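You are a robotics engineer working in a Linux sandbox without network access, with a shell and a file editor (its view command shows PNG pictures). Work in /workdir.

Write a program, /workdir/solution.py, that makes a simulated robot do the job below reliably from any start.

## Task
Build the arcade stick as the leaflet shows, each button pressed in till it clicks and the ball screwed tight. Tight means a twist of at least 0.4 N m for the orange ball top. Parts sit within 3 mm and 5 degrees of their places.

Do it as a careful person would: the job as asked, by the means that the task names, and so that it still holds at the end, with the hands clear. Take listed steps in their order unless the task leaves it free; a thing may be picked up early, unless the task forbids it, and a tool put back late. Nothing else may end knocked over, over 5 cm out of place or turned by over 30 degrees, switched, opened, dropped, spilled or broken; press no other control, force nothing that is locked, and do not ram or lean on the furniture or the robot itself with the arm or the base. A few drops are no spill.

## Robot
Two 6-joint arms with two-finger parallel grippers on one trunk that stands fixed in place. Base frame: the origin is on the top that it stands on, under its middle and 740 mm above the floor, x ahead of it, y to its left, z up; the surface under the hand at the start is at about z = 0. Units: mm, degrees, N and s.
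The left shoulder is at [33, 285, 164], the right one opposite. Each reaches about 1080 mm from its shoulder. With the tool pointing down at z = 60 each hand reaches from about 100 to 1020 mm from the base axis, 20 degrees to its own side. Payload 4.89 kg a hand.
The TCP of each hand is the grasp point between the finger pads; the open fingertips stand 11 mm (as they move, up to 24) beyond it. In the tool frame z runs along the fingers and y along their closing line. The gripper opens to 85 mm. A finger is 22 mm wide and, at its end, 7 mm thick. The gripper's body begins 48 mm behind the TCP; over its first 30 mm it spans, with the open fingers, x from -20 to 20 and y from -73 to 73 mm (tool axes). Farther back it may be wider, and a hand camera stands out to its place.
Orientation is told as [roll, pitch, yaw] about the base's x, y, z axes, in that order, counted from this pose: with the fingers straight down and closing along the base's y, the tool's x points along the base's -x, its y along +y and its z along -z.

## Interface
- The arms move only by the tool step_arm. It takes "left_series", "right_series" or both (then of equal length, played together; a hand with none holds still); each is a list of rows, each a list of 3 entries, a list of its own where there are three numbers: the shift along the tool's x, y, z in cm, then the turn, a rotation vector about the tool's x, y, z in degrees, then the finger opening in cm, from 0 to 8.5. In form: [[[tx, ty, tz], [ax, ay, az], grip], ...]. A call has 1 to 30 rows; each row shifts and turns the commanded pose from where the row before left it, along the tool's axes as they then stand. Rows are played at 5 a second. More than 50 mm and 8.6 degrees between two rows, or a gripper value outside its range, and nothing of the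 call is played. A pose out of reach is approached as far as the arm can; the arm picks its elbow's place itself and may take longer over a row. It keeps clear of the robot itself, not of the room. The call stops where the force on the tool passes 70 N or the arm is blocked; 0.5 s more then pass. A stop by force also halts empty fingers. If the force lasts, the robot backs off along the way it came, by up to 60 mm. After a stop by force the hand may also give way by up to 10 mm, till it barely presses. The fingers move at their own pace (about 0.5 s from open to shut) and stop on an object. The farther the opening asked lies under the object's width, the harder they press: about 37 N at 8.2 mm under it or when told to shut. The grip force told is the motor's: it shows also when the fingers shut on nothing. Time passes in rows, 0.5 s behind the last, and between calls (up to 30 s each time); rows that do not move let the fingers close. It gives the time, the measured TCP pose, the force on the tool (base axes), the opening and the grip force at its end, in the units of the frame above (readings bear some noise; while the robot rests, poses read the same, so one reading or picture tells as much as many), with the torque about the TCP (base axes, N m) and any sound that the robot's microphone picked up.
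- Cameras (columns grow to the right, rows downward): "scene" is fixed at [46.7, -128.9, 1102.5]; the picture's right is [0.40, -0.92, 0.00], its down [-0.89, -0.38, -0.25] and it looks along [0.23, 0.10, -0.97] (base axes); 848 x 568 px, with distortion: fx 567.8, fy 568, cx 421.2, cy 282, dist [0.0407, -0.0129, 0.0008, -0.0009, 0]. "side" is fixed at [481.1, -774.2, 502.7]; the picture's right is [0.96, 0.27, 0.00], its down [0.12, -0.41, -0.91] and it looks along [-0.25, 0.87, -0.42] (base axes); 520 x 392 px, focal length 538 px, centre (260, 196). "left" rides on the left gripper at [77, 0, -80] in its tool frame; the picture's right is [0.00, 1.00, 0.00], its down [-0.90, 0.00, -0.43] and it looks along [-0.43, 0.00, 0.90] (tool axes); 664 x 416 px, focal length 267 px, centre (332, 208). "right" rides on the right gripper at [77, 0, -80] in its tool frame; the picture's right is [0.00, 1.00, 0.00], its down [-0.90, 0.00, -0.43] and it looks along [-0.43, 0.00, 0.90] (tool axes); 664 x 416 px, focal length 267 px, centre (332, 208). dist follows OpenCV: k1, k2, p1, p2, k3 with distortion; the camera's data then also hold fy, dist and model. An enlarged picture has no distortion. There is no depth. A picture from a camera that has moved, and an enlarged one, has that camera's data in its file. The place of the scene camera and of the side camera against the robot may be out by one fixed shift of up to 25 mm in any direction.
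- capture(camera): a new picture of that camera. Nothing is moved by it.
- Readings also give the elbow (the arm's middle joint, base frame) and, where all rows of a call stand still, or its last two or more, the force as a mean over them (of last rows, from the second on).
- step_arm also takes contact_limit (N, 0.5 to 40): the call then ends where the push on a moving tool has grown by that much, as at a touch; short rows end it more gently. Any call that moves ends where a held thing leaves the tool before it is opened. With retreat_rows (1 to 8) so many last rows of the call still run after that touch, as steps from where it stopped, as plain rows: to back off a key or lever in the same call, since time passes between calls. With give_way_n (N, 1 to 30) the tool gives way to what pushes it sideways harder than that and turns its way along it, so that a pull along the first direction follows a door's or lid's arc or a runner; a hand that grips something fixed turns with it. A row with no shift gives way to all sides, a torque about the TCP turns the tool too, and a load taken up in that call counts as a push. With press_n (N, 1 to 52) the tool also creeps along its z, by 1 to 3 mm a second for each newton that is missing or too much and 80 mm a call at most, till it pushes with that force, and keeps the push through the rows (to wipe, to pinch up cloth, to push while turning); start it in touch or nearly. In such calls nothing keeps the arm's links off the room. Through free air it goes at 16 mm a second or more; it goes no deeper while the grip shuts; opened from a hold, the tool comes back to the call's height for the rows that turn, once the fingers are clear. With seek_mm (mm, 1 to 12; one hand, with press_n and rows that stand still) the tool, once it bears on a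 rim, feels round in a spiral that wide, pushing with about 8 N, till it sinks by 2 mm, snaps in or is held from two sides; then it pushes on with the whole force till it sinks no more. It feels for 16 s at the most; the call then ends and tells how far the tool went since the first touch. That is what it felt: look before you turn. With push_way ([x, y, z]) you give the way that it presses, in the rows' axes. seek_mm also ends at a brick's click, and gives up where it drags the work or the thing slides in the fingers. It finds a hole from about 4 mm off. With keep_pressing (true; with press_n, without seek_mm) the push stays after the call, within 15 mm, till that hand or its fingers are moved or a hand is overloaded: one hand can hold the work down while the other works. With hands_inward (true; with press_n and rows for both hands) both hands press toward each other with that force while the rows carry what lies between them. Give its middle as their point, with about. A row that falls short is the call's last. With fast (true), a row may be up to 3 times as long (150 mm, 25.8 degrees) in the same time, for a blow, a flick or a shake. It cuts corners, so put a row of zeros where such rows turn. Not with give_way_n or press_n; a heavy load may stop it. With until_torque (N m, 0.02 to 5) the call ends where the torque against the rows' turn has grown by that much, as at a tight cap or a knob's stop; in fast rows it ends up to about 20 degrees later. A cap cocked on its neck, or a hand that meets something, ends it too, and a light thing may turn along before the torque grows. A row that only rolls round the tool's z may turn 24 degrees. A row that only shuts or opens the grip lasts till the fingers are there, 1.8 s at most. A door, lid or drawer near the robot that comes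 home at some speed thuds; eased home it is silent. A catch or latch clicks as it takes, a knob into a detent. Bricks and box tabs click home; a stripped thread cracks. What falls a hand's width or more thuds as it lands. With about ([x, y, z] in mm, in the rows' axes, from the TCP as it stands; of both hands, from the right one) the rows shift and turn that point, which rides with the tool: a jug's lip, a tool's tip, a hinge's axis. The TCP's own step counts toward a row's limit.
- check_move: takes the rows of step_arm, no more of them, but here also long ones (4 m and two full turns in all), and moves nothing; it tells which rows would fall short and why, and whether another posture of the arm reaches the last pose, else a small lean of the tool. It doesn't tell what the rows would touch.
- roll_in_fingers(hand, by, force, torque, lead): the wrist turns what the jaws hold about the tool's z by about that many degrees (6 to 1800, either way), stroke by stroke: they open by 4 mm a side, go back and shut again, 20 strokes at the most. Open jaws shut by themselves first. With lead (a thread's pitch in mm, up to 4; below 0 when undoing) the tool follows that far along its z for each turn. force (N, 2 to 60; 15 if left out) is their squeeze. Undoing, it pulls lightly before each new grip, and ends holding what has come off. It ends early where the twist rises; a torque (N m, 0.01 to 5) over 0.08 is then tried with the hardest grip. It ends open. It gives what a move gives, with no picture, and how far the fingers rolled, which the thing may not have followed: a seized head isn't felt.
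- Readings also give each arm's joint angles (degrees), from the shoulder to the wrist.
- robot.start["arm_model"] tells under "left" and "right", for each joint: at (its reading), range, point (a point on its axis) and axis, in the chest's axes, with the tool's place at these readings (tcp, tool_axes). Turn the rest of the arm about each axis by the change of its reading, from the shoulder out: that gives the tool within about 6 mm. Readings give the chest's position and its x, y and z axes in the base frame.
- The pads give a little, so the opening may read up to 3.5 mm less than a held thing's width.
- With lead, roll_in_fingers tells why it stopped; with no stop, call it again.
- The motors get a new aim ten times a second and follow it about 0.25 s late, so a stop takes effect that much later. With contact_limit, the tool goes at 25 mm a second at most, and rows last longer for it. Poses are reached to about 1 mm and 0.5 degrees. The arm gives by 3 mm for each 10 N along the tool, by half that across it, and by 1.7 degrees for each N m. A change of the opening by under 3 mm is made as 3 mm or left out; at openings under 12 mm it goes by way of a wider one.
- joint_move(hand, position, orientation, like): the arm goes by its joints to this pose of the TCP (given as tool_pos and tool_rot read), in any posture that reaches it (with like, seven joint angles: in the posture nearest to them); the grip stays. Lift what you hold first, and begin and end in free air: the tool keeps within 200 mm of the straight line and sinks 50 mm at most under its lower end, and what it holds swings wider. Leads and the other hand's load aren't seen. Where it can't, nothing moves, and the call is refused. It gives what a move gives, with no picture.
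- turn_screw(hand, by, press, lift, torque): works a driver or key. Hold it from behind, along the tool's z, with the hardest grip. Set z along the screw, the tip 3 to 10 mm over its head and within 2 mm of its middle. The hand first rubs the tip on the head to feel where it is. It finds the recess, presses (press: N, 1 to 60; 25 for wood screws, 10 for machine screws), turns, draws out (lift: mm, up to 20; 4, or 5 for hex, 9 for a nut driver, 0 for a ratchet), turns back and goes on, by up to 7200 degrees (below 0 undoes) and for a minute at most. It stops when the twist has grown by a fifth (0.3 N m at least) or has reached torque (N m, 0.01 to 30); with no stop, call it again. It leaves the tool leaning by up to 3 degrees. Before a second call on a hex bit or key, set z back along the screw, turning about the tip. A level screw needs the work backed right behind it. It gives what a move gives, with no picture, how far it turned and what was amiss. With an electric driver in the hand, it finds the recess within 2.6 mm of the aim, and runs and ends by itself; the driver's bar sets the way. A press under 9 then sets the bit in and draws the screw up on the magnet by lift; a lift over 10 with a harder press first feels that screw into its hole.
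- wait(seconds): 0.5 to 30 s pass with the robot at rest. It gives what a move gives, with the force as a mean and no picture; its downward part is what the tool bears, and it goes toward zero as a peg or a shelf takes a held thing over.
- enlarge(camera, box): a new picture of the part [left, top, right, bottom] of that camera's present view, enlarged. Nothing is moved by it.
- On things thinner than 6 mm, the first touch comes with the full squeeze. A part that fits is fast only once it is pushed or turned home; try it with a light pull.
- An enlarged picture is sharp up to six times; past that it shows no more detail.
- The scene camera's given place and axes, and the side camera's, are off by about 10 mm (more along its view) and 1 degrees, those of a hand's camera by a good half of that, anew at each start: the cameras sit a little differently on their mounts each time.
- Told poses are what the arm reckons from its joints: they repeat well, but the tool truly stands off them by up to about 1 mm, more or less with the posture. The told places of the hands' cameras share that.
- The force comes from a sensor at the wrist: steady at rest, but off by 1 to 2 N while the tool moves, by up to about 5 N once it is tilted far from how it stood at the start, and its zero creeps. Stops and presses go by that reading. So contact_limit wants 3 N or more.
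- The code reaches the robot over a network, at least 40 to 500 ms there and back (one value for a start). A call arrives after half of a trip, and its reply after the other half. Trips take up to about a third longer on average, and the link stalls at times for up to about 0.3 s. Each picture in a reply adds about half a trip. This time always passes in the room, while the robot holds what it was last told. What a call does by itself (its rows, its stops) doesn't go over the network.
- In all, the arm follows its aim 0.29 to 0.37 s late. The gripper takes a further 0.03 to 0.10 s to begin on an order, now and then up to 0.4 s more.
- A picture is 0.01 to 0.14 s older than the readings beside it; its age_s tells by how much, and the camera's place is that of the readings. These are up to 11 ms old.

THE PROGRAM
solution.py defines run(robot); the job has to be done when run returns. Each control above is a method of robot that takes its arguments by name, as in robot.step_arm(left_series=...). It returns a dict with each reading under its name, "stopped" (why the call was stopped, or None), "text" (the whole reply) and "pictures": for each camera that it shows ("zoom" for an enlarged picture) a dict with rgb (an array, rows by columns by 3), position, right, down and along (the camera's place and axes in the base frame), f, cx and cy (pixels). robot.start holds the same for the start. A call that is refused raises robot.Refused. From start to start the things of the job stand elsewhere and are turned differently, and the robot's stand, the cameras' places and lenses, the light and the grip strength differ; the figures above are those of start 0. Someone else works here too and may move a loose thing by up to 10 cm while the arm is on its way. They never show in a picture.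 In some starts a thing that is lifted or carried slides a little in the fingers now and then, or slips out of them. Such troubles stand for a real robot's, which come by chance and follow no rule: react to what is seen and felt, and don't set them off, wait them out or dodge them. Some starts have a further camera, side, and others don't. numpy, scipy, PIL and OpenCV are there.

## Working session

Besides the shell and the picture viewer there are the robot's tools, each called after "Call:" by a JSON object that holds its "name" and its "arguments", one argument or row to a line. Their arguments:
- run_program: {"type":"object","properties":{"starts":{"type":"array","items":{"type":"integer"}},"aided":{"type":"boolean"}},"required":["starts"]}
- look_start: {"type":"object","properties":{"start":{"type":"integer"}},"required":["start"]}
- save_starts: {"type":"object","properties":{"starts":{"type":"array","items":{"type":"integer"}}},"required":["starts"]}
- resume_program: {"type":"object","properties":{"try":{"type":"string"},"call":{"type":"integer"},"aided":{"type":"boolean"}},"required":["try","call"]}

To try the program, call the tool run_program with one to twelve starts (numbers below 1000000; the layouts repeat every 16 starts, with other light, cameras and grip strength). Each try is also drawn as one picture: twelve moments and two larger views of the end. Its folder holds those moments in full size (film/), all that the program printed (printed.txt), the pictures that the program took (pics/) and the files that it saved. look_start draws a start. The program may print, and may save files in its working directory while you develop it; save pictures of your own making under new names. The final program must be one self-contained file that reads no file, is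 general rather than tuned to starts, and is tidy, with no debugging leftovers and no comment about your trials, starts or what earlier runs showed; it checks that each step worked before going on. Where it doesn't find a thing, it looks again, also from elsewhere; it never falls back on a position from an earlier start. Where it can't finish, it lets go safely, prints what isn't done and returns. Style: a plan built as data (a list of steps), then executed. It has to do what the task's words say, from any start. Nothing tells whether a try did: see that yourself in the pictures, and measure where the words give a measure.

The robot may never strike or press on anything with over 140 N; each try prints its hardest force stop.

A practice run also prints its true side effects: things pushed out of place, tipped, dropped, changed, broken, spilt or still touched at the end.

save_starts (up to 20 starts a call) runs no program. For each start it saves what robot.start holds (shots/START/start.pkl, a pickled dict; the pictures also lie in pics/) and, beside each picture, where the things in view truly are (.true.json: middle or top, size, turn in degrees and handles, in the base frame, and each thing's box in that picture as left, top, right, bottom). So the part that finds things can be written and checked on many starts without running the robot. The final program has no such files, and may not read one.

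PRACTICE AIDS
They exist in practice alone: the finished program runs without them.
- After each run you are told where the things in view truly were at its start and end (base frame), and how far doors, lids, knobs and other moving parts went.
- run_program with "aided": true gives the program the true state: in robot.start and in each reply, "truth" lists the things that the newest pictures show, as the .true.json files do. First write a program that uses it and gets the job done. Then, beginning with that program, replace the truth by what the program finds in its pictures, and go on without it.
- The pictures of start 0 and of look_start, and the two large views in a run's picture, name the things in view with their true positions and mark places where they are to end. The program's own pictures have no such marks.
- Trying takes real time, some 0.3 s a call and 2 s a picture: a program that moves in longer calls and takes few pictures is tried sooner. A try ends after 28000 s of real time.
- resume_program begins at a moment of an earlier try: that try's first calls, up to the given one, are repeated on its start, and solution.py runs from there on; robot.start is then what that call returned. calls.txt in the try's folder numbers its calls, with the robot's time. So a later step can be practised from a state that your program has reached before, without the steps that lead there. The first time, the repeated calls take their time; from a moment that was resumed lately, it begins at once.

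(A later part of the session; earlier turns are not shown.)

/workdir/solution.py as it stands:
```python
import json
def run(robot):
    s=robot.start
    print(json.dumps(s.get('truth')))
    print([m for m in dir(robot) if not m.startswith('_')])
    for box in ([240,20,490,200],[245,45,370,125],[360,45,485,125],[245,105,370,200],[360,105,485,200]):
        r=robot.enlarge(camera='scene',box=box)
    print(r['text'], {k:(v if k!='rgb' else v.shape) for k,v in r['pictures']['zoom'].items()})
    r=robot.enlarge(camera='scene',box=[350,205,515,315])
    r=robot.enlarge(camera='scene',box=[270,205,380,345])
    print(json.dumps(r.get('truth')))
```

View /tmp/a.png

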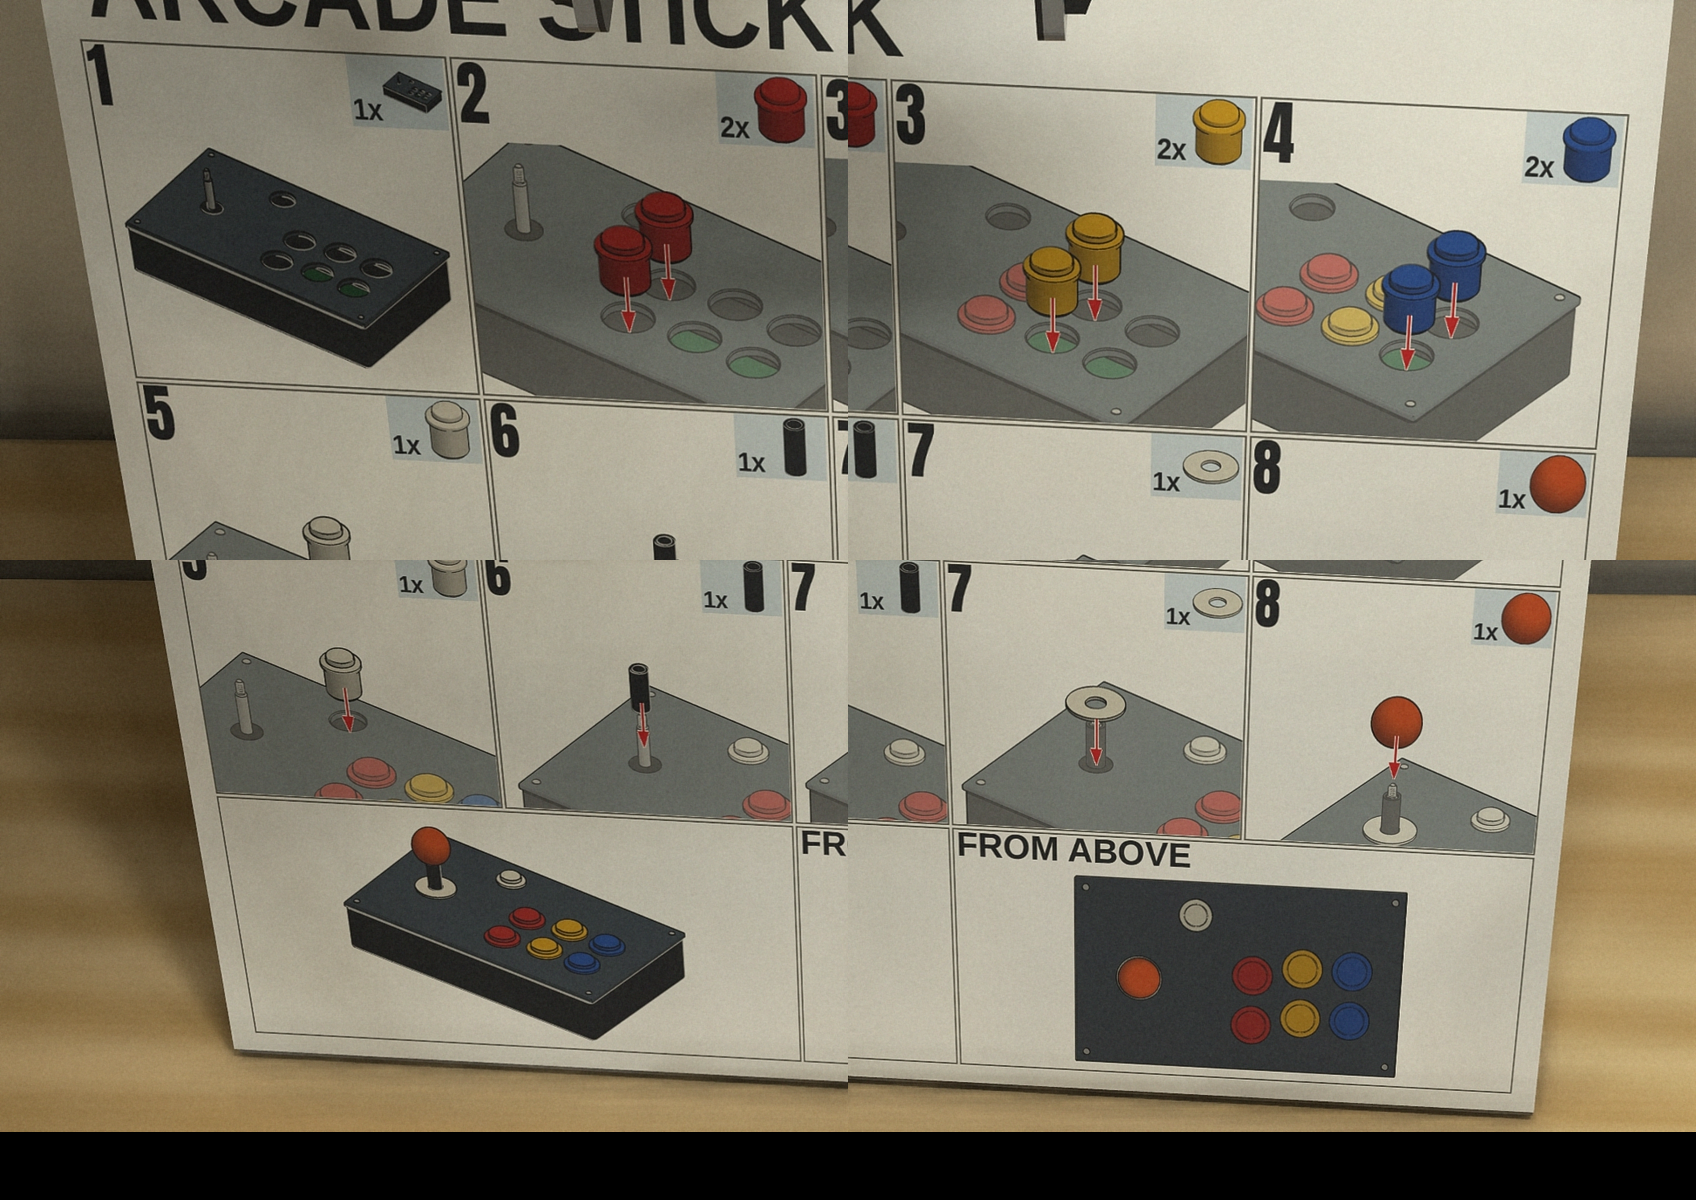

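View /workdir/runs/002_start2/pics/006_zoom.png

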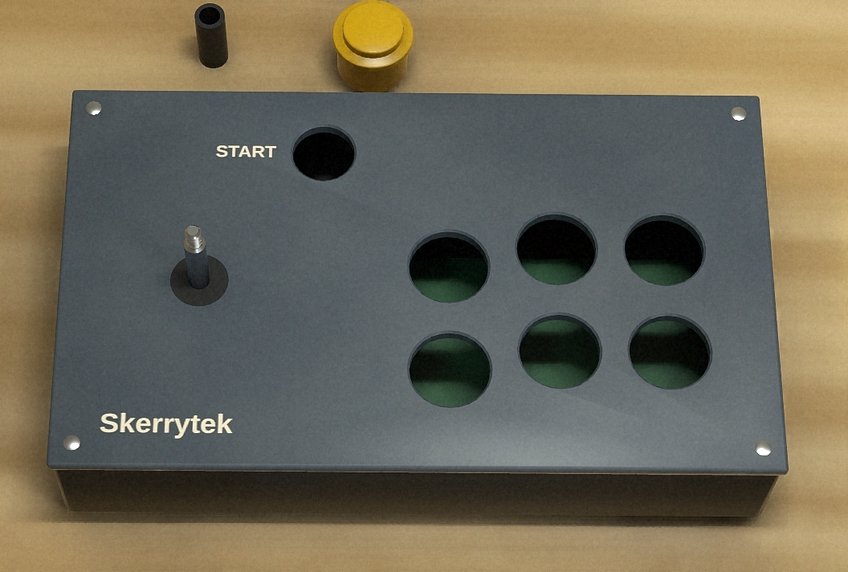

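View /workdir/runs/002_start2/pics/007_zoom.png

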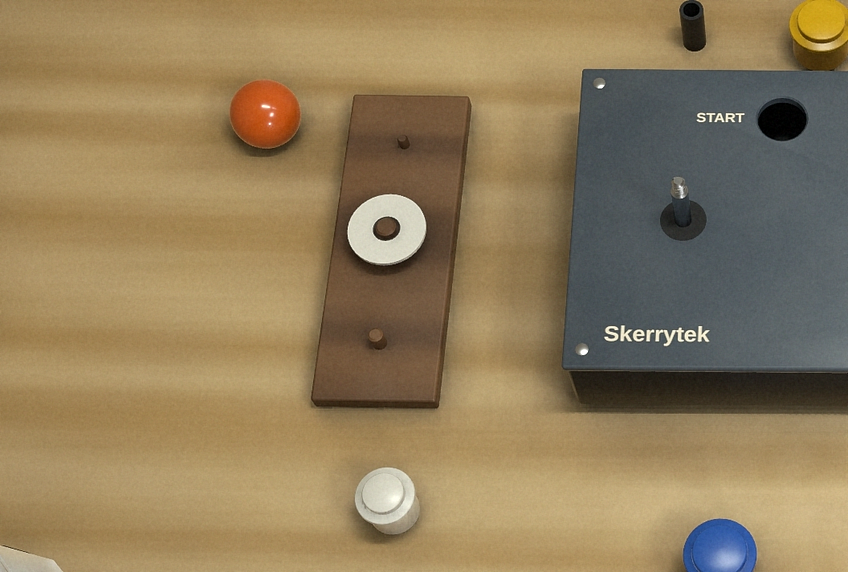

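```bash
cd /workdir; python3 -c "
import pickle,numpy as np
for s in range(16):
    d=pickle.load(open(f'shots/{s}/start.pkl','rb'))
    p=d['pictures']
    print(s,d['left_tool_pos'],d['left_tool_rot'],d['right_tool_pos'],d['right_tool_rot'],d['chest position'],list(p),p['scene']['position'],p['scene']['f'],p['scene']['rgb'].shape,p['left']['f'],p['left']['rgb'].shape,p['right']['f'], 'dist' in p['left'], d['arm_model']['left']['point'][0],d['arm_model']['right']['point'][0])
    from scipy.spatial.transform import Rotation as R
    for h in ('left','right'):
        Rt=R.from_euler('xyz',d[h+'_tool_rot'],degrees=True).as_matrix()@np.diag([-1,1,-1])
        print('    ',h,np.round(Rt.T@(p[h]['position']-d[h+'_tool_pos']),1),np.round(Rt.T@p[h]['along'],3),d[h+'_joint angles'])
"
python3 -c "
from PIL import Image
import glob
fs=sorted(glob.glob('/workdir/shots/*/pics/000_side.png'))
print(fs)
W=Image.new('RGB',(1560,1176))
for i,f in enumerate(fs[:9]):
    W.paste(Image.open(f).resize((520,392)),((i%3)*520,(i//3)*392))
W.save('/tmp/a.png')
"
```

```text
0 [568.2, 183.5, 278.0] [0.0, 0.0, 0.0] [558.5, -316.1, 290.5] [-0.1, 0.0, 0.1] [0.2, 0.0, 164.0] ['scene', 'right', 'left', 'side'] [  46.7 -128.9 1102.5] 567.8 (568, 848, 3) 266.8 (416, 664, 3) 266.8 False [60.0, 420.0, 0.0] [60.0, -420.0, 0.0]
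     left [ 76.    0.4 -79.8] [-0.431 -0.001  0.902] [11.1, 7.8, 0.0, 91.7, 99.5, 90.0, 11.1]
     right [ 76.6   0.9 -80.4] [-0.432 -0.     0.902] [-3.5, 0.4, 0.0, 97.9, 98.3, 90.1, -3.5]
1 [550.5, 109.0, 264.4] [0.0, 0.0, 0.0] [527.4, -330.4, 260.3] [0.0, 0.1, 0.1] [-0.0, 0.0, 164.0] ['scene', 'right', 'left', 'side'] [  87.1  -53.8 1015. ] 513.9 (568, 848, 3) 266.8 (416, 664, 3) 266.8 False [60.0, 420.0, 0.0] [60.0, -420.0, 0.0]
     left [ 77.8  -1.  -79.4] [-0.431  0.001  0.902] [19.0, 10.9, 0.0, 90.1, 101.0, 90.0, 19.1]
     right [ 77.1  -1.3 -80.9] [-0.431  0.001  0.902] [-5.5, -3.5, 0.0, 106.1, 102.5, 90.0, -5.6]
2 [551.2, 103.7, 321.5] [0.0, 0.0, 0.0] [644.1, -476.7, 302.2] [0.0, 0.0, 0.0] [-0.2, 0.2, 164.0] ['scene', 'right', 'left', 'side'] [-8.520e+01  5.000e-01  8.037e+02] 430.6 (568, 848, 3) 266.8 (416, 664, 3) 266.8 False [60.0, 420.0, 0.0] [60.0, -420.0, 0.0]
     left [ 77.1   1.  -79.5] [-0.429  0.     0.903] [19.5, 10.5, 0.0, 82.2, 92.7, 90.0, 19.5]
     right [ 77.4   0.7 -79.1] [-0.429  0.     0.903] [-18.7, 11.0, 0.0, 84.4, 95.4, 90.0, -18.7]
3 [545.5, 311.7, 313.6] [0.0, 0.0, 0.0] [532.9, -174.8, 316.5] [0.0, 0.0, 0.0] [0.1, -0.1, 164.0] ['scene', 'right', 'left', 'side'] [   9.1    1.1 1018.9] 536.6 (568, 848, 3) 266.8 (416, 664, 3) 266.8 False [60.0, 420.0, 0.0] [60.0, -420.0, 0.0]
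     left [ 76.2   1.2 -79.8] [-0.43  -0.002  0.903] [-3.1, -1.6, 0.0, 96.4, 94.8, 90.0, -3.1]
     right [ 77.1   1.3 -80.7] [-0.43  -0.001  0.903] [12.8, 3.4, 0.0, 91.0, 94.3, 90.0, 12.8]
4 [526.4, 192.2, 325.8] [0.0, 0.1, 0.0] [634.5, -349.5, 286.5] [0.0, 0.0, 0.0] [-0.1, -0.1, 164.0] ['scene', 'right', 'left', 'side'] [  62.1   10.1 1090.6] 488.6 (568, 848, 3) 266.8 (416, 664, 3) 266.8 False [60.0, 420.0, 0.0] [60.0, -420.0, 0.0]
     left [ 75.8  -0.7 -79.7] [-0.433  0.     0.901] [11.1, 1.4, 0.0, 91.6, 93.0, 90.0, 11.0]
     right [ 75.6  -0.2 -80.5] [-0.433  0.     0.902] [-6.4, 10.1, 0.0, 87.8, 97.9, 90.0, -6.4]
5 [529.9, 184.4, 312.0] [0.0, 0.0, 0.0] [521.9, -208.2, 358.5] [0.0, 0.0, -0.1] [0.1, 0.1, 164.1] ['scene', 'right', 'left', 'side'] [  95.8   63.5 1009.4] 552.4 (568, 848, 3) 266.8 (416, 664, 3) 266.8 False [60.0, 420.0, 0.0] [60.0, -420.0, 0.0]
     left [ 75.8   0.1 -80. ] [-0.431  0.     0.902] [11.9, 2.4, 0.0, 92.6, 95.0, 90.0, 11.9]
     right [ 76.8   0.9 -80.4] [-0.431 -0.001  0.902] [9.3, -0.3, 0.0, 88.6, 88.4, 90.0, 9.5]
6 [383.7, -60.5, 355.8] [0.0, 0.0, 0.0] [540.2, -516.7, 265.6] [-0.1, -0.1, -0.1] [0.2, -0.0, 164.0] ['scene', 'right', 'left', 'side'] [-154.3   57.9 1458.5] 756.4 (568, 848, 3) 266.8 (416, 664, 3) 266.8 False [60.0, 420.0, 0.0] [60.0, -420.0, 0.0]
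     left [ 77.7  -0.2 -79.2] [-0.431  0.001  0.902] [42.7, 9.7, 0.0, 78.1, 87.8, 90.0, 42.7]
     right [ 77.6  -1.1 -80.5] [-0.431  0.002  0.902] [-27.3, -1.7, 0.0, 103.7, 102.1, 90.0, -27.2]
7 [600.1, 167.3, 268.5] [0.0, 0.0, 0.0] [571.6, -320.3, 297.6] [0.0, 0.1, 0.0] [-0.1, -0.1, 164.1] ['scene', 'right', 'left', 'side'] [ 81.5 -27.8 985.9] 651.9 (568, 848, 3) 266.8 (416, 664, 3) 266.8 False [60.0, 420.0, 0.0] [60.0, -420.0, 0.0]
     left [ 75.5  -0.3 -79.7] [-0.43  -0.     0.903] [12.1, 12.9, 0.0, 87.0, 99.9, 90.0, 12.1]
     right [ 75.9   0.4 -80.5] [-0.43   0.     0.903] [-3.9, 2.0, 0.0, 95.1, 97.0, 90.0, -3.9]
8 [541.1, 148.7, 273.1] [0.0, 0.0, 0.1] [564.4, -391.2, 342.9] [-0.1, 0.0, 0.1] [0.2, 0.2, 164.1] ['scene', 'right', 'left', 'side'] [ -12.3   29.5 1076.8] 541.0 (568, 848, 3) 266.8 (416, 664, 3) 266.8 False [60.0, 420.0, 0.0] [60.0, -420.0, 0.0]
     left [ 75.9   0.8 -79.7] [-0.432 -0.001  0.902] [15.4, 6.8, 0.0, 93.6, 100.4, 90.0, 15.4]
     right [ 76.6   1.2 -80.4] [-0.432 -0.001  0.902] [-12.1, -0.7, 0.0, 91.3, 90.7, 90.1, -12.1]
9 [544.6, 134.7, 329.2] [0.0, 0.0, 0.0] [603.2, -356.3, 303.9] [0.0, 0.0, 0.0] [0.2, -0.0, 164.2] ['scene', 'right', 'left', 'side'] [-83.3  -5.4 805.1] 336.6 (568, 848, 3) 266.8 (416, 664, 3) 266.8 False [60.0, 420.0, 0.0] [60.0, -420.0, 0.0]
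     left [ 77.   -1.5 -79.7] [-0.43  -0.001  0.903] [16.7, 7.4, 0.0, 84.7, 92.1, 90.0, 16.7]
     right [ 75.9  -1.  -80.6] [-0.43  -0.     0.903] [-7.5, 5.5, 0.0, 90.5, 96.0, 90.0, -7.5]
10 [467.6, 82.0, 340.9] [0.0, 0.0, 0.0] [637.6, -403.5, 295.3] [0.0, 0.0, 0.1] [0.0, -0.0, 164.0] ['scene', 'right', 'left', 'side'] [ -28.8  251.8 1080.2] 549.1 (568, 848, 3) 266.8 (416, 664, 3) 266.8 False [60.0, 420.0, 0.0] [60.0, -420.0, 0.0]
     left [ 77.3   0.7 -79.5] [-0.43   0.     0.903] [25.0, 2.7, 0.0, 88.1, 90.9, 90.0, 25.0]
     right [ 77.8   0.1 -80.5] [-0.429  0.     0.903] [-11.8, 9.9, 0.0, 86.7, 96.6, 90.0, -11.8]
11 [554.7, 81.3, 343.3] [0.0, 0.0, 0.0] [617.3, -370.8, 272.5] [-0.1, 0.0, 0.1] [0.0, -0.1, 163.8] ['scene', 'right', 'left', 'side'] [ 173.7  -33.  1073.7] 458.1 (568, 848, 3) 266.8 (416, 664, 3) 266.8 False [60.0, 420.0, 0.0] [60.0, -420.0, 0.0]
     left [ 77.    0.5 -78.3] [-0.43   0.001  0.903] [21.5, 12.6, 0.0, 76.5, 89.1, 90.0, 21.5]
     right [ 78.    0.2 -80.4] [-0.431  0.     0.902] [-8.8, 7.7, 0.0, 92.6, 100.5, 90.1, -8.8]
12 [599.5, 341.9, 342.2] [0.0, 0.0, 0.0] [520.3, -208.0, 283.4] [0.0, 0.0, 0.2] [0.1, 0.0, 164.1] ['scene', 'right', 'left', 'side'] [  64.4 -152.  1052.3] 441.4 (568, 848, 3) 266.8 (416, 664, 3) 266.8 False [60.0, 420.0, 0.0] [60.0, -420.0, 0.0]
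     left [ 76.8   0.6 -79.3] [-0.428  0.001  0.904] [-6.0, 4.9, 0.0, 85.5, 90.4, 90.0, -6.0]
     right [ 76.6   0.8 -80.4] [-0.429  0.001  0.903] [9.4, 0.2, 0.0, 99.1, 99.3, 90.0, 9.2]
13 [574.1, 311.0, 319.7] [0.0, 0.0, 0.0] [552.8, -281.6, 308.0] [0.0, 0.0, 0.0] [0.1, -0.0, 164.0] ['scene', 'right', 'left', 'side'] [  41.8  -94.5 1053. ] 530.2 (568, 848, 3) 266.8 (416, 664, 3) 266.8 False [60.0, 420.0, 0.0] [60.0, -420.0, 0.0]
     left [ 77.5  -0.1 -79.5] [-0.431 -0.001  0.902] [-2.8, 2.4, 0.0, 91.6, 93.9, 90.0, -2.8]
     right [ 77.5  -0.7 -80.6] [-0.431 -0.001  0.902] [0.5, 0.5, 0.0, 95.1, 95.7, 90.0, 0.5]
14 [560.2, 31.6, 341.8] [0.0, 0.0, 0.1] [522.4, -526.9, 271.9] [0.0, 0.0, 0.0] [-0.0, -0.0, 163.8] ['scene', 'right', 'left', 'side'] [-149.9  -15.6 1072. ] 599.9 (568, 848, 3) 266.8 (416, 664, 3) 266.8 False [60.0, 420.0, 0.0] [60.0, -420.0, 0.0]
     left [ 76.1  -0.5 -79.6] [-0.431 -0.002  0.902] [25.6, 17.4, 0.0, 70.5, 87.9, 90.0, 25.7]
     right [ 76.   -0.1 -80.7] [-0.431 -0.002  0.902] [-29.4, -4.0, 0.0, 104.9, 100.9, 90.0, -29.4]
15 [463.6, 389.3, 357.9] [0.0, 0.1, -0.1] [552.1, -100.8, 331.2] [0.0, 0.0, 0.0] [-0.1, 0.0, 164.0] ['scene', 'right', 'left', 'side'] [  90.8 -224.4  972.8] 558.7 (568, 848, 3) 266.8 (416, 664, 3) 266.8 False [60.0, 420.0, 0.0] [60.0, -420.0, 0.0]
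     left [ 76.4  -0.5 -79.4] [-0.431  0.001  0.902] [-15.0, -14.9, 0.0, 101.2, 86.3, 90.0, -15.0]
     right [ 75.7   0.1 -80.5] [-0.431  0.     0.902] [19.7, 10.7, 0.0, 80.5, 91.2, 90.0, 19.8]
['/workdir/shots/0/pics/000_side.png', '/workdir/shots/1/pics/000_side.png', '/workdir/shots/10/pics/000_side.png', '/workdir/shots/11/pics/000_side.png', '/workdir/shots/12/pics/000_side.png', '/workdir/shots/13/pics/000_side.png', '/workdir/shots/14/pics/000_side.png', '/workdir/shots/15/pics/000_side.png', '/workdir/shots/2/pics/000_side.png', '/workdir/shots/3/pics/000_side.png', '/workdir/shots/4/pics/000_side.png', '/workdir/shots/5/pics/000_side.png', '/workdir/shots/6/pics/000_side.png', '/workdir/shots/7/pics/000_side.png', '/workdir/shots/8/pics/000_side.png', '/workdir/shots/9/pics/000_side.png']
```

View /tmp/a.png

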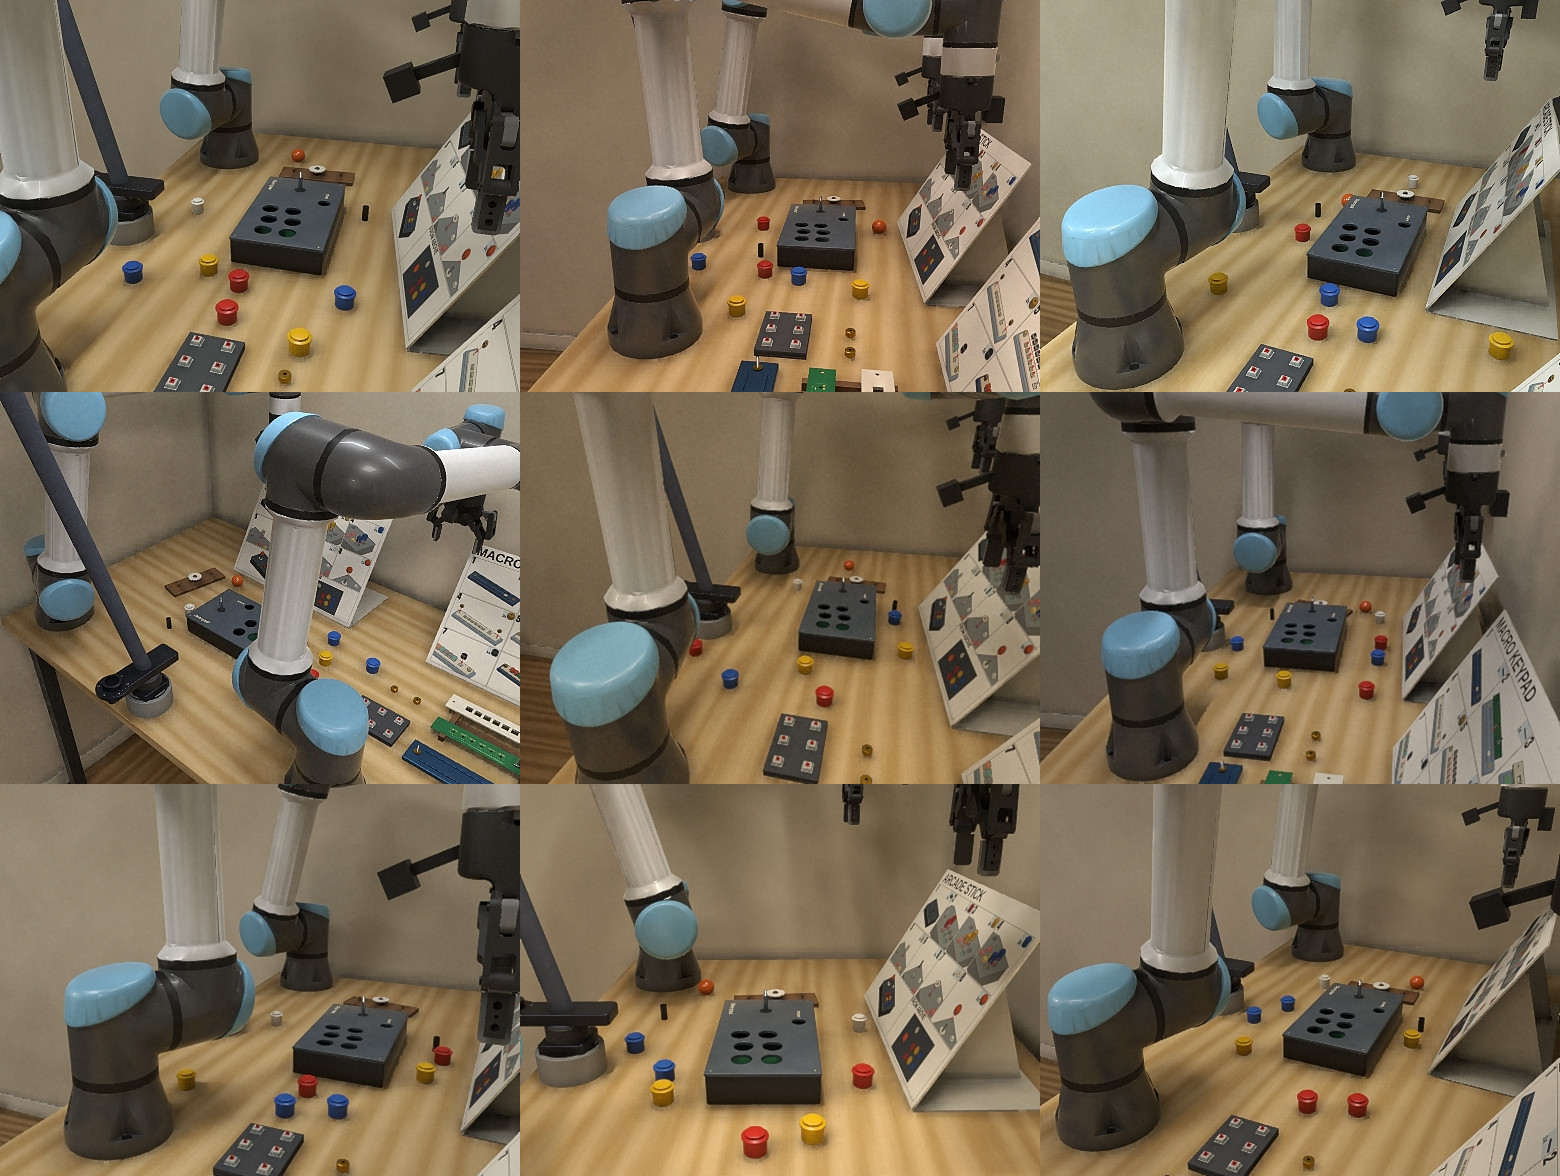

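```bash
mkdir -p /workdir/dev; cd /workdir; cat > dev/base.py <<'E'
import json, time, os, pickle
import numpy as np
from scipy.spatial.transform import Rotation as Rot
R0=np.diag([-1.,1,-1])
def rpy(r,p,y): return Rot.from_euler('xyz',[r,p,y],degrees=True).as_matrix()@R0
class B:
    def __init__(s,robot):
        s.r=robot; s.last=dict(robot.start); s.grip={'left':8.5,'right':8.5}; s.n=0
    def call(s,name,show=True,**kw):
        t=time.time()
        r=getattr(s.r,name)(**kw)
        s.n+=1
        for k,v in r.items():
            if v is not None or k=='stopped': s.last[k]=v
        h='left' if ('left_series' in kw or kw.get('hand')=='left') else 'right'
        if show:
            extra=[l for l in r['text'].split('\n') if not l.startswith(('left_','right_','chest','time_s'))]
            print(s.n,name,{k:v for k,v in kw.items() if 'series' not in k},'t',r.get('time_s'),'pos',r.get(h+'_tool_pos'),r.get(h+'_tool_rot'),'F',r.get(h+'_wrist_force'),'T',r.get(h+'_wrist_torque'),'op',r.get(h+'_opening'),r.get(h+'_finger_force'),'stop',r.get('stopped'),list(r.get('pictures',{})),extra,flush=True)
        return r
    def pose(s,h): return np.array(s.last[h+'_tool_pos']), rpy(*s.last[h+'_tool_rot'])
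    def rows(s,h,way,step=45,turn=8):
        p,R=s.pose(h); out=[]
        for w in way:
            q,Q=np.array(w[0],float),w[1]
            if len(w)>2: s.grip[h]=w[2]
            rv=Rot.from_matrix(R.T@Q).as_rotvec(degrees=True)
            n=int(max(1,np.ceil(np.linalg.norm(q-p)/step),np.ceil(np.linalg.norm(rv)/turn)))
            d=(q-p)/n
            for i in range(n):
                out.append([list(R.T@d/10),list(rv/n),s.grip[h]])
                R=R@Rot.from_rotvec(rv/n,degrees=True).as_matrix()
            p=q
        return [[[float(x) for x in a],[float(x) for x in b],float(g)] for a,b,g in out]
    def go(s,h,way,step=45,turn=8,**kw):
        rows=s.rows(h,way,step,turn)
        for i in range(0,len(rows),30):
            r=s.call('step_arm',**{h+'_series':rows[i:i+30]},**kw)
        return r
    def still(s,h,n=1,grip=None,**kw):
        if grip is not None: s.grip[h]=grip
        return s.call('step_arm',**{h+'_series':[[[0,0,0],[0,0,0],s.grip[h]]]*n},**kw)
    def truth(s,name=None):
        t=s.last.get('truth') or []
        return [x for x in t if name is None or name in x['name']]
E
cat > dev/e1.py <<'E'
def run(robot):
    b=B(robot)
    print(os.getcwd(), os.path.exists('/workdir/dev/base.py'))
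    D=rpy(0,0,0)
    p,_=b.pose('left')
    r=b.go('left',[(p+[0,0,40],D),([300,100,380],D)])
    print(r['text']); print({k:v for k,v in r.items() if k not in('pictures','truth','text')})
    b.call('capture',camera='left')
    b.go('left',[([280,0,200],D)])
    b.call('capture',camera='left')
    r=b.call('enlarge',camera='left',box=[166,104,498,312])
    print(r['text'],{k:v for k,v in r.items() if k not in('pictures','truth','text')})
    b.go('left',[([300,60,130],D)])
    b.call('enlarge',camera='left',box=[266,200,398,340])
    b.go('left',[([300,60,130],D,0.0)])
    b.call('enlarge',camera='left',box=[266,200,398,340])
    print(b.call('check_move',left_series=b.rows('left',[([100,-250,130],D)],step=200))['text'])
    print(b.call('check_move',left_series=b.rows('left',[([100,-35,130],D),([100,-35,20],D)],step=100))['text'])
    print(b.call('wait',seconds=0.5)['text'])
    print(b.call('joint_move',hand='left',position=[300,100,250],orientation=[0,0,90])['text'])
    b.call('capture',camera='left')
E
cat dev/base.py dev/e1.py > solution.py
```

```text
(no output)
```

Call:
{"name": "run_program", "arguments": {
  "starts": [2]
}}

```text
start 2: the program ran to its end; ended at 15 s after 14 calls; force stops 0; side effects: none; picture: runs/003_start2/film.png
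truly, at the start (base frame, mm): lever sleeve middle [429.0, 69.0, 15.0], turned -94.0 degrees; dust washer middle [304.0, 214.0, 23.0], turned -90.0 degrees; small white button middle [167.0, 201.0, 15.0], turned 2.0 degrees; orange ball top middle [373.0, 285.0, 17.0], turned 143.0 degrees; red arcade button middle [323.0, -272.0, 15.0], turned 40.0 degrees; red arcade button middle [398.0, -248.0, 15.0], turned -109.0 degrees; yellow arcade button middle [146.0, -159.0, 15.0], turned -79.0 degrees; yellow arcade button middle [425.0, 2.0, 15.0], turned -112.0 degrees; blue arcade button middle [101.0, -35.0, 15.0], turned 179.0 degrees; blue arcade button middle [141.0, 47.0, 15.0], turned -142.0 degrees; arcade stick leaflet middle [583.0, 111.0, 133.0], turned -93.0 degrees; keypad leaflet middle [604.0, -610.0, 133.0], turned -90.0 degrees; switch plate middle [413.0, -610.0, 17.0], turned -90.0 degrees; brass nut middle [375.0, -445.0, 6.0], turned -90.0 degrees; arcade stick case middle [300.0, -15.0, 46.0], turned -90.0 degrees; brass nut middle [375.0, -390.0, 6.0], turned -90.0 degrees
truly, at the end (base frame, mm): lever sleeve middle [429.0, 69.0, 15.0], turned -94.0 degrees; dust washer middle [304.0, 214.0, 23.0], turned -90.0 degrees; small white button middle [167.0, 201.0, 15.0], turned 2.0 degrees; orange ball top middle [373.0, 285.0, 17.0], turned 143.0 degrees; red arcade button middle [323.0, -272.0, 15.0], turned 40.0 degrees; red arcade button middle [398.0, -248.0, 15.0], turned -109.0 degrees; yellow arcade button middle [146.0, -159.0, 15.0], turned -79.0 degrees; yellow arcade button middle [425.0, 2.0, 15.0], turned -112.0 degrees; blue arcade button middle [101.0, -35.0, 15.0], turned 179.0 degrees; blue arcade button middle [141.0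, 47.0, 15.0], turned -142.0 degrees; arcade stick case middle [300.0, -15.0, 46.0], turned -90.0 degrees; keypad leaflet middle [604.0, -610.0, 133.0], turned -90.0 degrees; peg board middle [304.0, 214.0, 13.0], turned -90.0 degrees; arcade stick leaflet middle [583.0, 111.0, 133.0], turned -93.0 degrees; switch plate middle [413.0, -610.0, 17.0], turned -90.0 degrees; brass nut middle [375.0, -445.0, 6.0], turned -90.0 degrees
ne op None None stop None [] ['left hand would fall short: row 2 (row 2: the arm would meet the other arm; short by 114.0 mm and 0.0 degrees; no clear posture reaches the last pose from here)']
left hand would fall short: row 2 (row 2: the arm would meet the other arm; short by 114.0 mm and 0.0 degrees; no clear posture reaches the last pose from here)
11 check_move {} t None pos None None F None T None op None None stop None [] ['every row is in reach']
every row is in reach
12 wait {'seconds': 0.5} t 11.8 pos [644.1, -476.7, 302.1] [0.0, 0.0, 0.0] F [-0.1, 0.0, 0.2] T [0.0, -0.01, 0.0] op 85.1 0.0 stop None [] ['head pan, tilt: [0.3, 66.5]']
time_s: 11.8
left_tool_pos: [299.9, 59.8, 129.7]
left_tool_rot: [0.0, 0.0, 0.0]
left_wrist_force: [-0.5, -0.4, -0.1]
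left_mean force: [-0.39, -0.38, 0.05]
left_wrist_torque: [0.07, -0.1, -0.02]
left_opening: 0.0
left_finger_force: 25.5
left_joint angles: [38.3, -2.0, 0.0, 125.6, 123.6, 90.0, 38.3]
left_elbow: [44.1, 424.0, 588.8]
right_tool_pos: [644.1, -476.7, 302.1]
right_tool_rot: [0.0, 0.0, 0.0]
right_wrist_force: [-0.1, 0.0, 0.2]
right_mean force: [-0.04, -0.18, 0.06]
right_wrist_torque: [0.0, -0.01, 0.0]
right_opening: 85.1
right_finger_force: 0.0
right_joint angles: [-18.7, 11.0, 0.0, 84.4, 95.4, 90.0, -18.7]
right_elbow: [138.9, -439.0, 580.9]
chest position: [-0.2, 0.2, 164.0]
chest axes: [[1.0, 0.0, 0.0], [0.0, 1.0, 0.0], [0.0, 0.0, 1.0]]
head pan, tilt: [0.3, 66.5]
13 joint_move {'hand': 'left', 'position': [300, 100, 250], 'orientation': [0, 0, 90]} t 14.6 pos [299.6, 99.7, 249.8] [-0.2, -0.2, 90.0] F [0.1, -0.2, -0.7] T [0.06, 0.01, -0.01] op 0.0 25.6 stop None [] ['head pan, tilt: [0.3, 66.5]']
time_s: 14.6
left_tool_pos: [299.6, 99.7, 249.8]
left_tool_rot: [-0.2, -0.2, 90.0]
left_wrist_force: [0.1, -0.2, -0.7]
left_wrist_torque: [0.06, 0.01, -0.01]
left_opening: 0.0
left_finger_force: 25.6
left_joint angles: [33.8, -14.4, 0.0, 116.7, 102.4, 90.3, 123.8]
left_elbow: [-32.1, 473.0, 576.1]
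right_tool_pos: [644.1, -476.7, 302.1]
right_tool_rot: [0.0, 0.0, 0.0]
right_wrist_force: [-0.2, -0.1, 0.2]
right_wrist_torque: [0.02, -0.02, 0.0]
right_opening: 85.1
right_finger_force: 0.0
right_joint angles: [-18.7, 11.0, 0.0, 84.4, 95.4, 90.0, -18.7]
right_elbow: [138.9, -439.0, 580.9]
chest position: [-0.2, 0.2, 164.0]
chest axes: [[1.0, 0.0, 0.0], [0.0, 1.0, 0.0], [0.0, 0.0, 1.0]]
head pan, tilt: [0.3, 66.5]
14 capture {'camera': 'left'} t None pos None None F None T None op None None stop None ['left'] ['taken']
```

```bash
cd /workdir; d=$(ls -d runs/* | tail -1); cat $d/printed.txt; ls $d $d/pics
```

```text
/workdir/runs/003_start2 True
1 step_arm {} t 2.4 pos [299.4, 100.6, 380.2] [0.0, -0.1, 0.0] F [0.4, -0.7, 0.3] T [0.11, 0.05, 0.01] op 85.1 0.1 stop None [] ["left joints allow a turn about the tool's z of: [200.0, -140.0]", 'head pan, tilt: [0.3, 66.5]']
time_s: 2.4
left_tool_pos: [299.4, 100.6, 380.2]
left_tool_rot: [0.0, -0.1, 0.0]
left_wrist_force: [0.4, -0.7, 0.3]
left_wrist_torque: [0.11, 0.05, 0.01]
left_opening: 85.1
left_finger_force: 0.1
left_joint angles: [33.6, -15.4, 0.0, 98.3, 83.0, 90.0, 33.6]
left_elbow: [-38.1, 477.1, 574.0]
right_tool_pos: [644.1, -476.6, 302.1]
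right_tool_rot: [0.0, 0.0, 0.0]
right_wrist_force: [0.0, -0.1, 0.2]
right_wrist_torque: [0.02, 0.0, -0.01]
right_opening: 85.1
right_finger_force: 0.0
right_joint angles: [-18.7, 11.0, 0.0, 84.4, 95.4, 90.0, -18.7]
right_elbow: [138.9, -439.0, 580.9]
left joints allow a turn about the tool's z of: [200.0, -140.0]
chest position: [-0.3, 0.2, 164.0]
chest axes: [[1.0, 0.0001, 0.0], [-0.0001, 1.0, 0.0], [0.0, 0.0, 1.0]]
head pan, tilt: [0.3, 66.5]
{'stopped': None, 'time_s': 2.4, 'left_tool_pos': [299.4, 100.6, 380.2], 'left_tool_rot': [0.0, -0.1, 0.0], 'left_wrist_force': [0.4, -0.7, 0.3], 'left_wrist_torque': [0.11, 0.05, 0.01], 'left_opening': 85.1, 'left_finger_force': 0.1, 'left_joint angles': [33.6, -15.4, 0.0, 98.3, 83.0, 90.0, 33.6], 'left_elbow': [-38.1, 477.1, 574.0], 'right_tool_pos': [644.1, -476.6, 302.1], 'right_tool_rot': [0.0, 0.0, 0.0], 'right_wrist_force': [0.0, -0.1, 0.2], 'right_wrist_torque': [0.02, 0.0, -0.01], 'right_opening': 85.1, 'right_finger_force': 0.0, 'right_joint angles': [-18.7, 11.0, 0.0, 84.4, 95.4, 90.0, -18.7], 'right_elbow': [138.9, -439.0, 580.9], "left joints allow a turn about the tool's z of": [200.0, -140.0], 'chest position': [-0.3, 0.2, 164.0], 'chest axes': [[1.0, 0.0001, 0.0], [-0.0001, 1.0, 0.0], [0.0, 0.0, 1.0]], 'head pan, tilt': [0.3, 66.5]}
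2 capture {'camera': 'left'} t None pos None None F None T None op None None stop None ['left'] ['taken']
3 step_arm {} t 4.9 pos [280.1, -0.3, 200.4] [0.2, 0.1, 0.0] F [0.2, -0.4, 1.0] T [0.04, 0.01, 0.01] op 85.1 0.1 stop None [] ["left joints allow a turn about the tool's z of: [220.0, -130.0]", 'head pan, tilt: [0.3, 66.5]']
4 capture {'camera': 'left'} t None pos None None F None T None op None None stop None ['left'] ['taken']
5 enlarge {'camera': 'left', 'box': [166, 104, 498, 312]} t None pos None None F None T None op None None stop None ['zoom'] ['2.00 times; it has an f, cx and cy of its own']
2.00 times; it has an f, cx and cy of its own {'stopped': None, '2.00 times; it has an f, cx and cy of its own': ''}
6 step_arm {} t 7.5 pos [300.0, 60.0, 129.6] [-0.1, 0.1, 0.0] F [-0.3, -0.3, 0.4] T [0.06, -0.07, -0.01] op 85.1 0.0 stop None [] ["left joints allow a turn about the tool's z of: [210.0, -130.0]", 'head pan, tilt: [0.3, 66.5]']
7 enlarge {'camera': 'left', 'box': [266, 200, 398, 340]} t None pos None None F None T None op None None stop None ['zoom'] ['2.97 times; it has an f, cx and cy of its own']
8 step_arm {} t 9.2 pos [299.9, 59.8, 129.7] [0.0, 0.0, 0.0] F [-0.8, -0.3, 0.1] T [0.04, -0.13, -0.02] op 0.0 25.5 stop None [] ["left joints allow a turn about the tool's z of: [210.0, -130.0]", 'head pan, tilt: [0.3, 66.5]']
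9 enlarge {'camera': 'left', 'box': [266, 200, 398, 340]} t None pos None None F None T None op None None stop None ['zoom'] ['2.97 times; it has an f, cx and cy of its own']
10 check_move {} t None pos None None F None T None op None None stop None [] ['left hand would fall short: row 2 (row 2: the arm would meet the other arm; short by 114.0 mm and 0.0 degrees; no clear posture reaches the last pose from here)']
left hand would fall short: row 2 (row 2: the arm would meet the other arm; short by 114.0 mm and 0.0 degrees; no clear posture reaches the last pose from here)
11 check_move {} t None pos None None F None T None op None None stop None [] ['every row is in reach']
every row is in reach
12 wait {'seconds': 0.5} t 11.8 pos [644.1, -476.7, 302.1] [0.0, 0.0, 0.0] F [-0.1, 0.0, 0.2] T [0.0, -0.01, 0.0] op 85.1 0.0 stop None [] ['head pan, tilt: [0.3, 66.5]']
time_s: 11.8
left_tool_pos: [299.9, 59.8, 129.7]
left_tool_rot: [0.0, 0.0, 0.0]
left_wrist_force: [-0.5, -0.4, -0.1]
left_mean force: [-0.39, -0.38, 0.05]
left_wrist_torque: [0.07, -0.1, -0.02]
left_opening: 0.0
left_finger_force: 25.5
left_joint angles: [38.3, -2.0, 0.0, 125.6, 123.6, 90.0, 38.3]
left_elbow: [44.1, 424.0, 588.8]
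right_tool_pos: [644.1, -476.7, 302.1]
right_tool_rot: [0.0, 0.0, 0.0]
right_wrist_force: [-0.1, 0.0, 0.2]
right_mean force: [-0.04, -0.18, 0.06]
right_wrist_torque: [0.0, -0.01, 0.0]
right_opening: 85.1
right_finger_force: 0.0
right_joint angles: [-18.7, 11.0, 0.0, 84.4, 95.4, 90.0, -18.7]
right_elbow: [138.9, -439.0, 580.9]
chest position: [-0.2, 0.2, 164.0]
chest axes: [[1.0, 0.0, 0.0], [0.0, 1.0, 0.0], [0.0, 0.0, 1.0]]
head pan, tilt: [0.3, 66.5]
13 joint_move {'hand': 'left', 'position': [300, 100, 250], 'orientation': [0, 0, 90]} t 14.6 pos [299.6, 99.7, 249.8] [-0.2, -0.2, 90.0] F [0.1, -0.2, -0.7] T [0.06, 0.01, -0.01] op 0.0 25.6 stop None [] ['head pan, tilt: [0.3, 66.5]']
time_s: 14.6
left_tool_pos: [299.6, 99.7, 249.8]
left_tool_rot: [-0.2, -0.2, 90.0]
left_wrist_force: [0.1, -0.2, -0.7]
left_wrist_torque: [0.06, 0.01, -0.01]
left_opening: 0.0
left_finger_force: 25.6
left_joint angles: [33.8, -14.4, 0.0, 116.7, 102.4, 90.3, 123.8]
left_elbow: [-32.1, 473.0, 576.1]
right_tool_pos: [644.1, -476.7, 302.1]
right_tool_rot: [0.0, 0.0, 0.0]
right_wrist_force: [-0.2, -0.1, 0.2]
right_wrist_torque: [0.02, -0.02, 0.0]
right_opening: 85.1
right_finger_force: 0.0
right_joint angles: [-18.7, 11.0, 0.0, 84.4, 95.4, 90.0, -18.7]
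right_elbow: [138.9, -439.0, 580.9]
chest position: [-0.2, 0.2, 164.0]
chest axes: [[1.0, 0.0, 0.0], [0.0, 1.0, 0.0], [0.0, 0.0, 1.0]]
head pan, tilt: [0.3, 66.5]
14 capture {'camera': 'left'} t None pos None None F None T None op None None stop None ['left'] ['taken']
runs/003_start2:
calls.txt
film
film.png
pics
printed.txt
solution.py

runs/003_start2/pics:
000_left.json
000_left.png
000_right.json
000_right.png
000_scene.json
000_scene.png
000_side.json
000_side.png
002_left.json
002_left.png
004_left.json
004_left.png
006_zoom.json
006_zoom.png
008_zoom.json
008_zoom.png
010_zoom.json
010_zoom.png
016_left.json
016_left.png
```

```bash
cd /workdir; cat > mont.py <<'E'
import sys
from PIL import Image, ImageDraw
def mont(files,out,cols=2,size=None):
    ims=[Image.open(f).convert('RGB') for f in files]
    if size:
        for i in ims: i.thumbnail(size)
    w=max(i.width for i in ims); h=max(i.height for i in ims)
    rows=(len(ims)+cols-1)//cols
    W=Image.new('RGB',(w*cols,h*rows))
    for k,i in enumerate(ims):
        ImageDraw.Draw(i).text((3,3),files[k].split('/')[-1],fill=(0,255,0))
        W.paste(i,((k%cols)*w,(k//cols)*h))
    W.save(out)
if __name__=='__main__':
    a=sys.argv[1:]
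    cols=int(a[0]); sz=int(a[1])
    mont(a[2:],'/tmp/a.png',cols,(sz,sz) if sz else None)
E
python3 mont.py 2 0 runs/003_start2/pics/{002,004,006,008,010,016}*.png; cat runs/003_start2/pics/{002,004,006,008,010,016}*.json
```

```text
{"position": [222.5, 101.5, 459.8], "right": [0.0004, 1.0, 0.0008], "down": [0.903, -0.0007, 0.4296], "along": [0.4296, 0.0005, -0.903], "f": 266.8, "cx": 332.0, "cy": 208.0, "age_s": 0.083}{"position": [203.1, 0.8, 279.7], "right": [0.0006, 1.0, 0.0009], "down": [0.9033, -0.0009, 0.429], "along": [0.429, 0.0006, -0.9033], "f": 266.8, "cx": 332.0, "cy": 208.0, "age_s": 0.098}{"position": [203.0, 0.8, 279.7], "right": [0.0005, 1.0, 0.0003], "down": [0.9031, -0.0006, 0.4293], "along": [0.4293, 0.0001, -0.9031], "f": 533.6, "cx": 332.0, "cy": 208.0, "age_s": 0.093}{"position": [222.7, 61.0, 209.4], "right": [0.0009, 1.0, 0.0003], "down": [0.903, -0.001, 0.4296], "along": [0.4296, -0.0001, -0.903], "f": 792.7, "cx": 332.0, "cy": 23.8, "age_s": 0.11}{"position": [222.7, 60.9, 209.3], "right": [0.0009, 1.0, 0.0007], "down": [0.903, -0.0011, 0.4296], "along": [0.4296, 0.0002, -0.903], "f": 792.7, "cx": 332.0, "cy": 23.8, "age_s": 0.095}{"position": [299.0, 23.5, 329.1], "right": [-1.0, 0.0015, -0.0023], "down": [0.0004, 0.9006, 0.4348], "along": [0.0028, 0.4348, -0.9005], "f": 266.8, "cx": 332.0, "cy": 208.0, "age_s": 0.088}
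```

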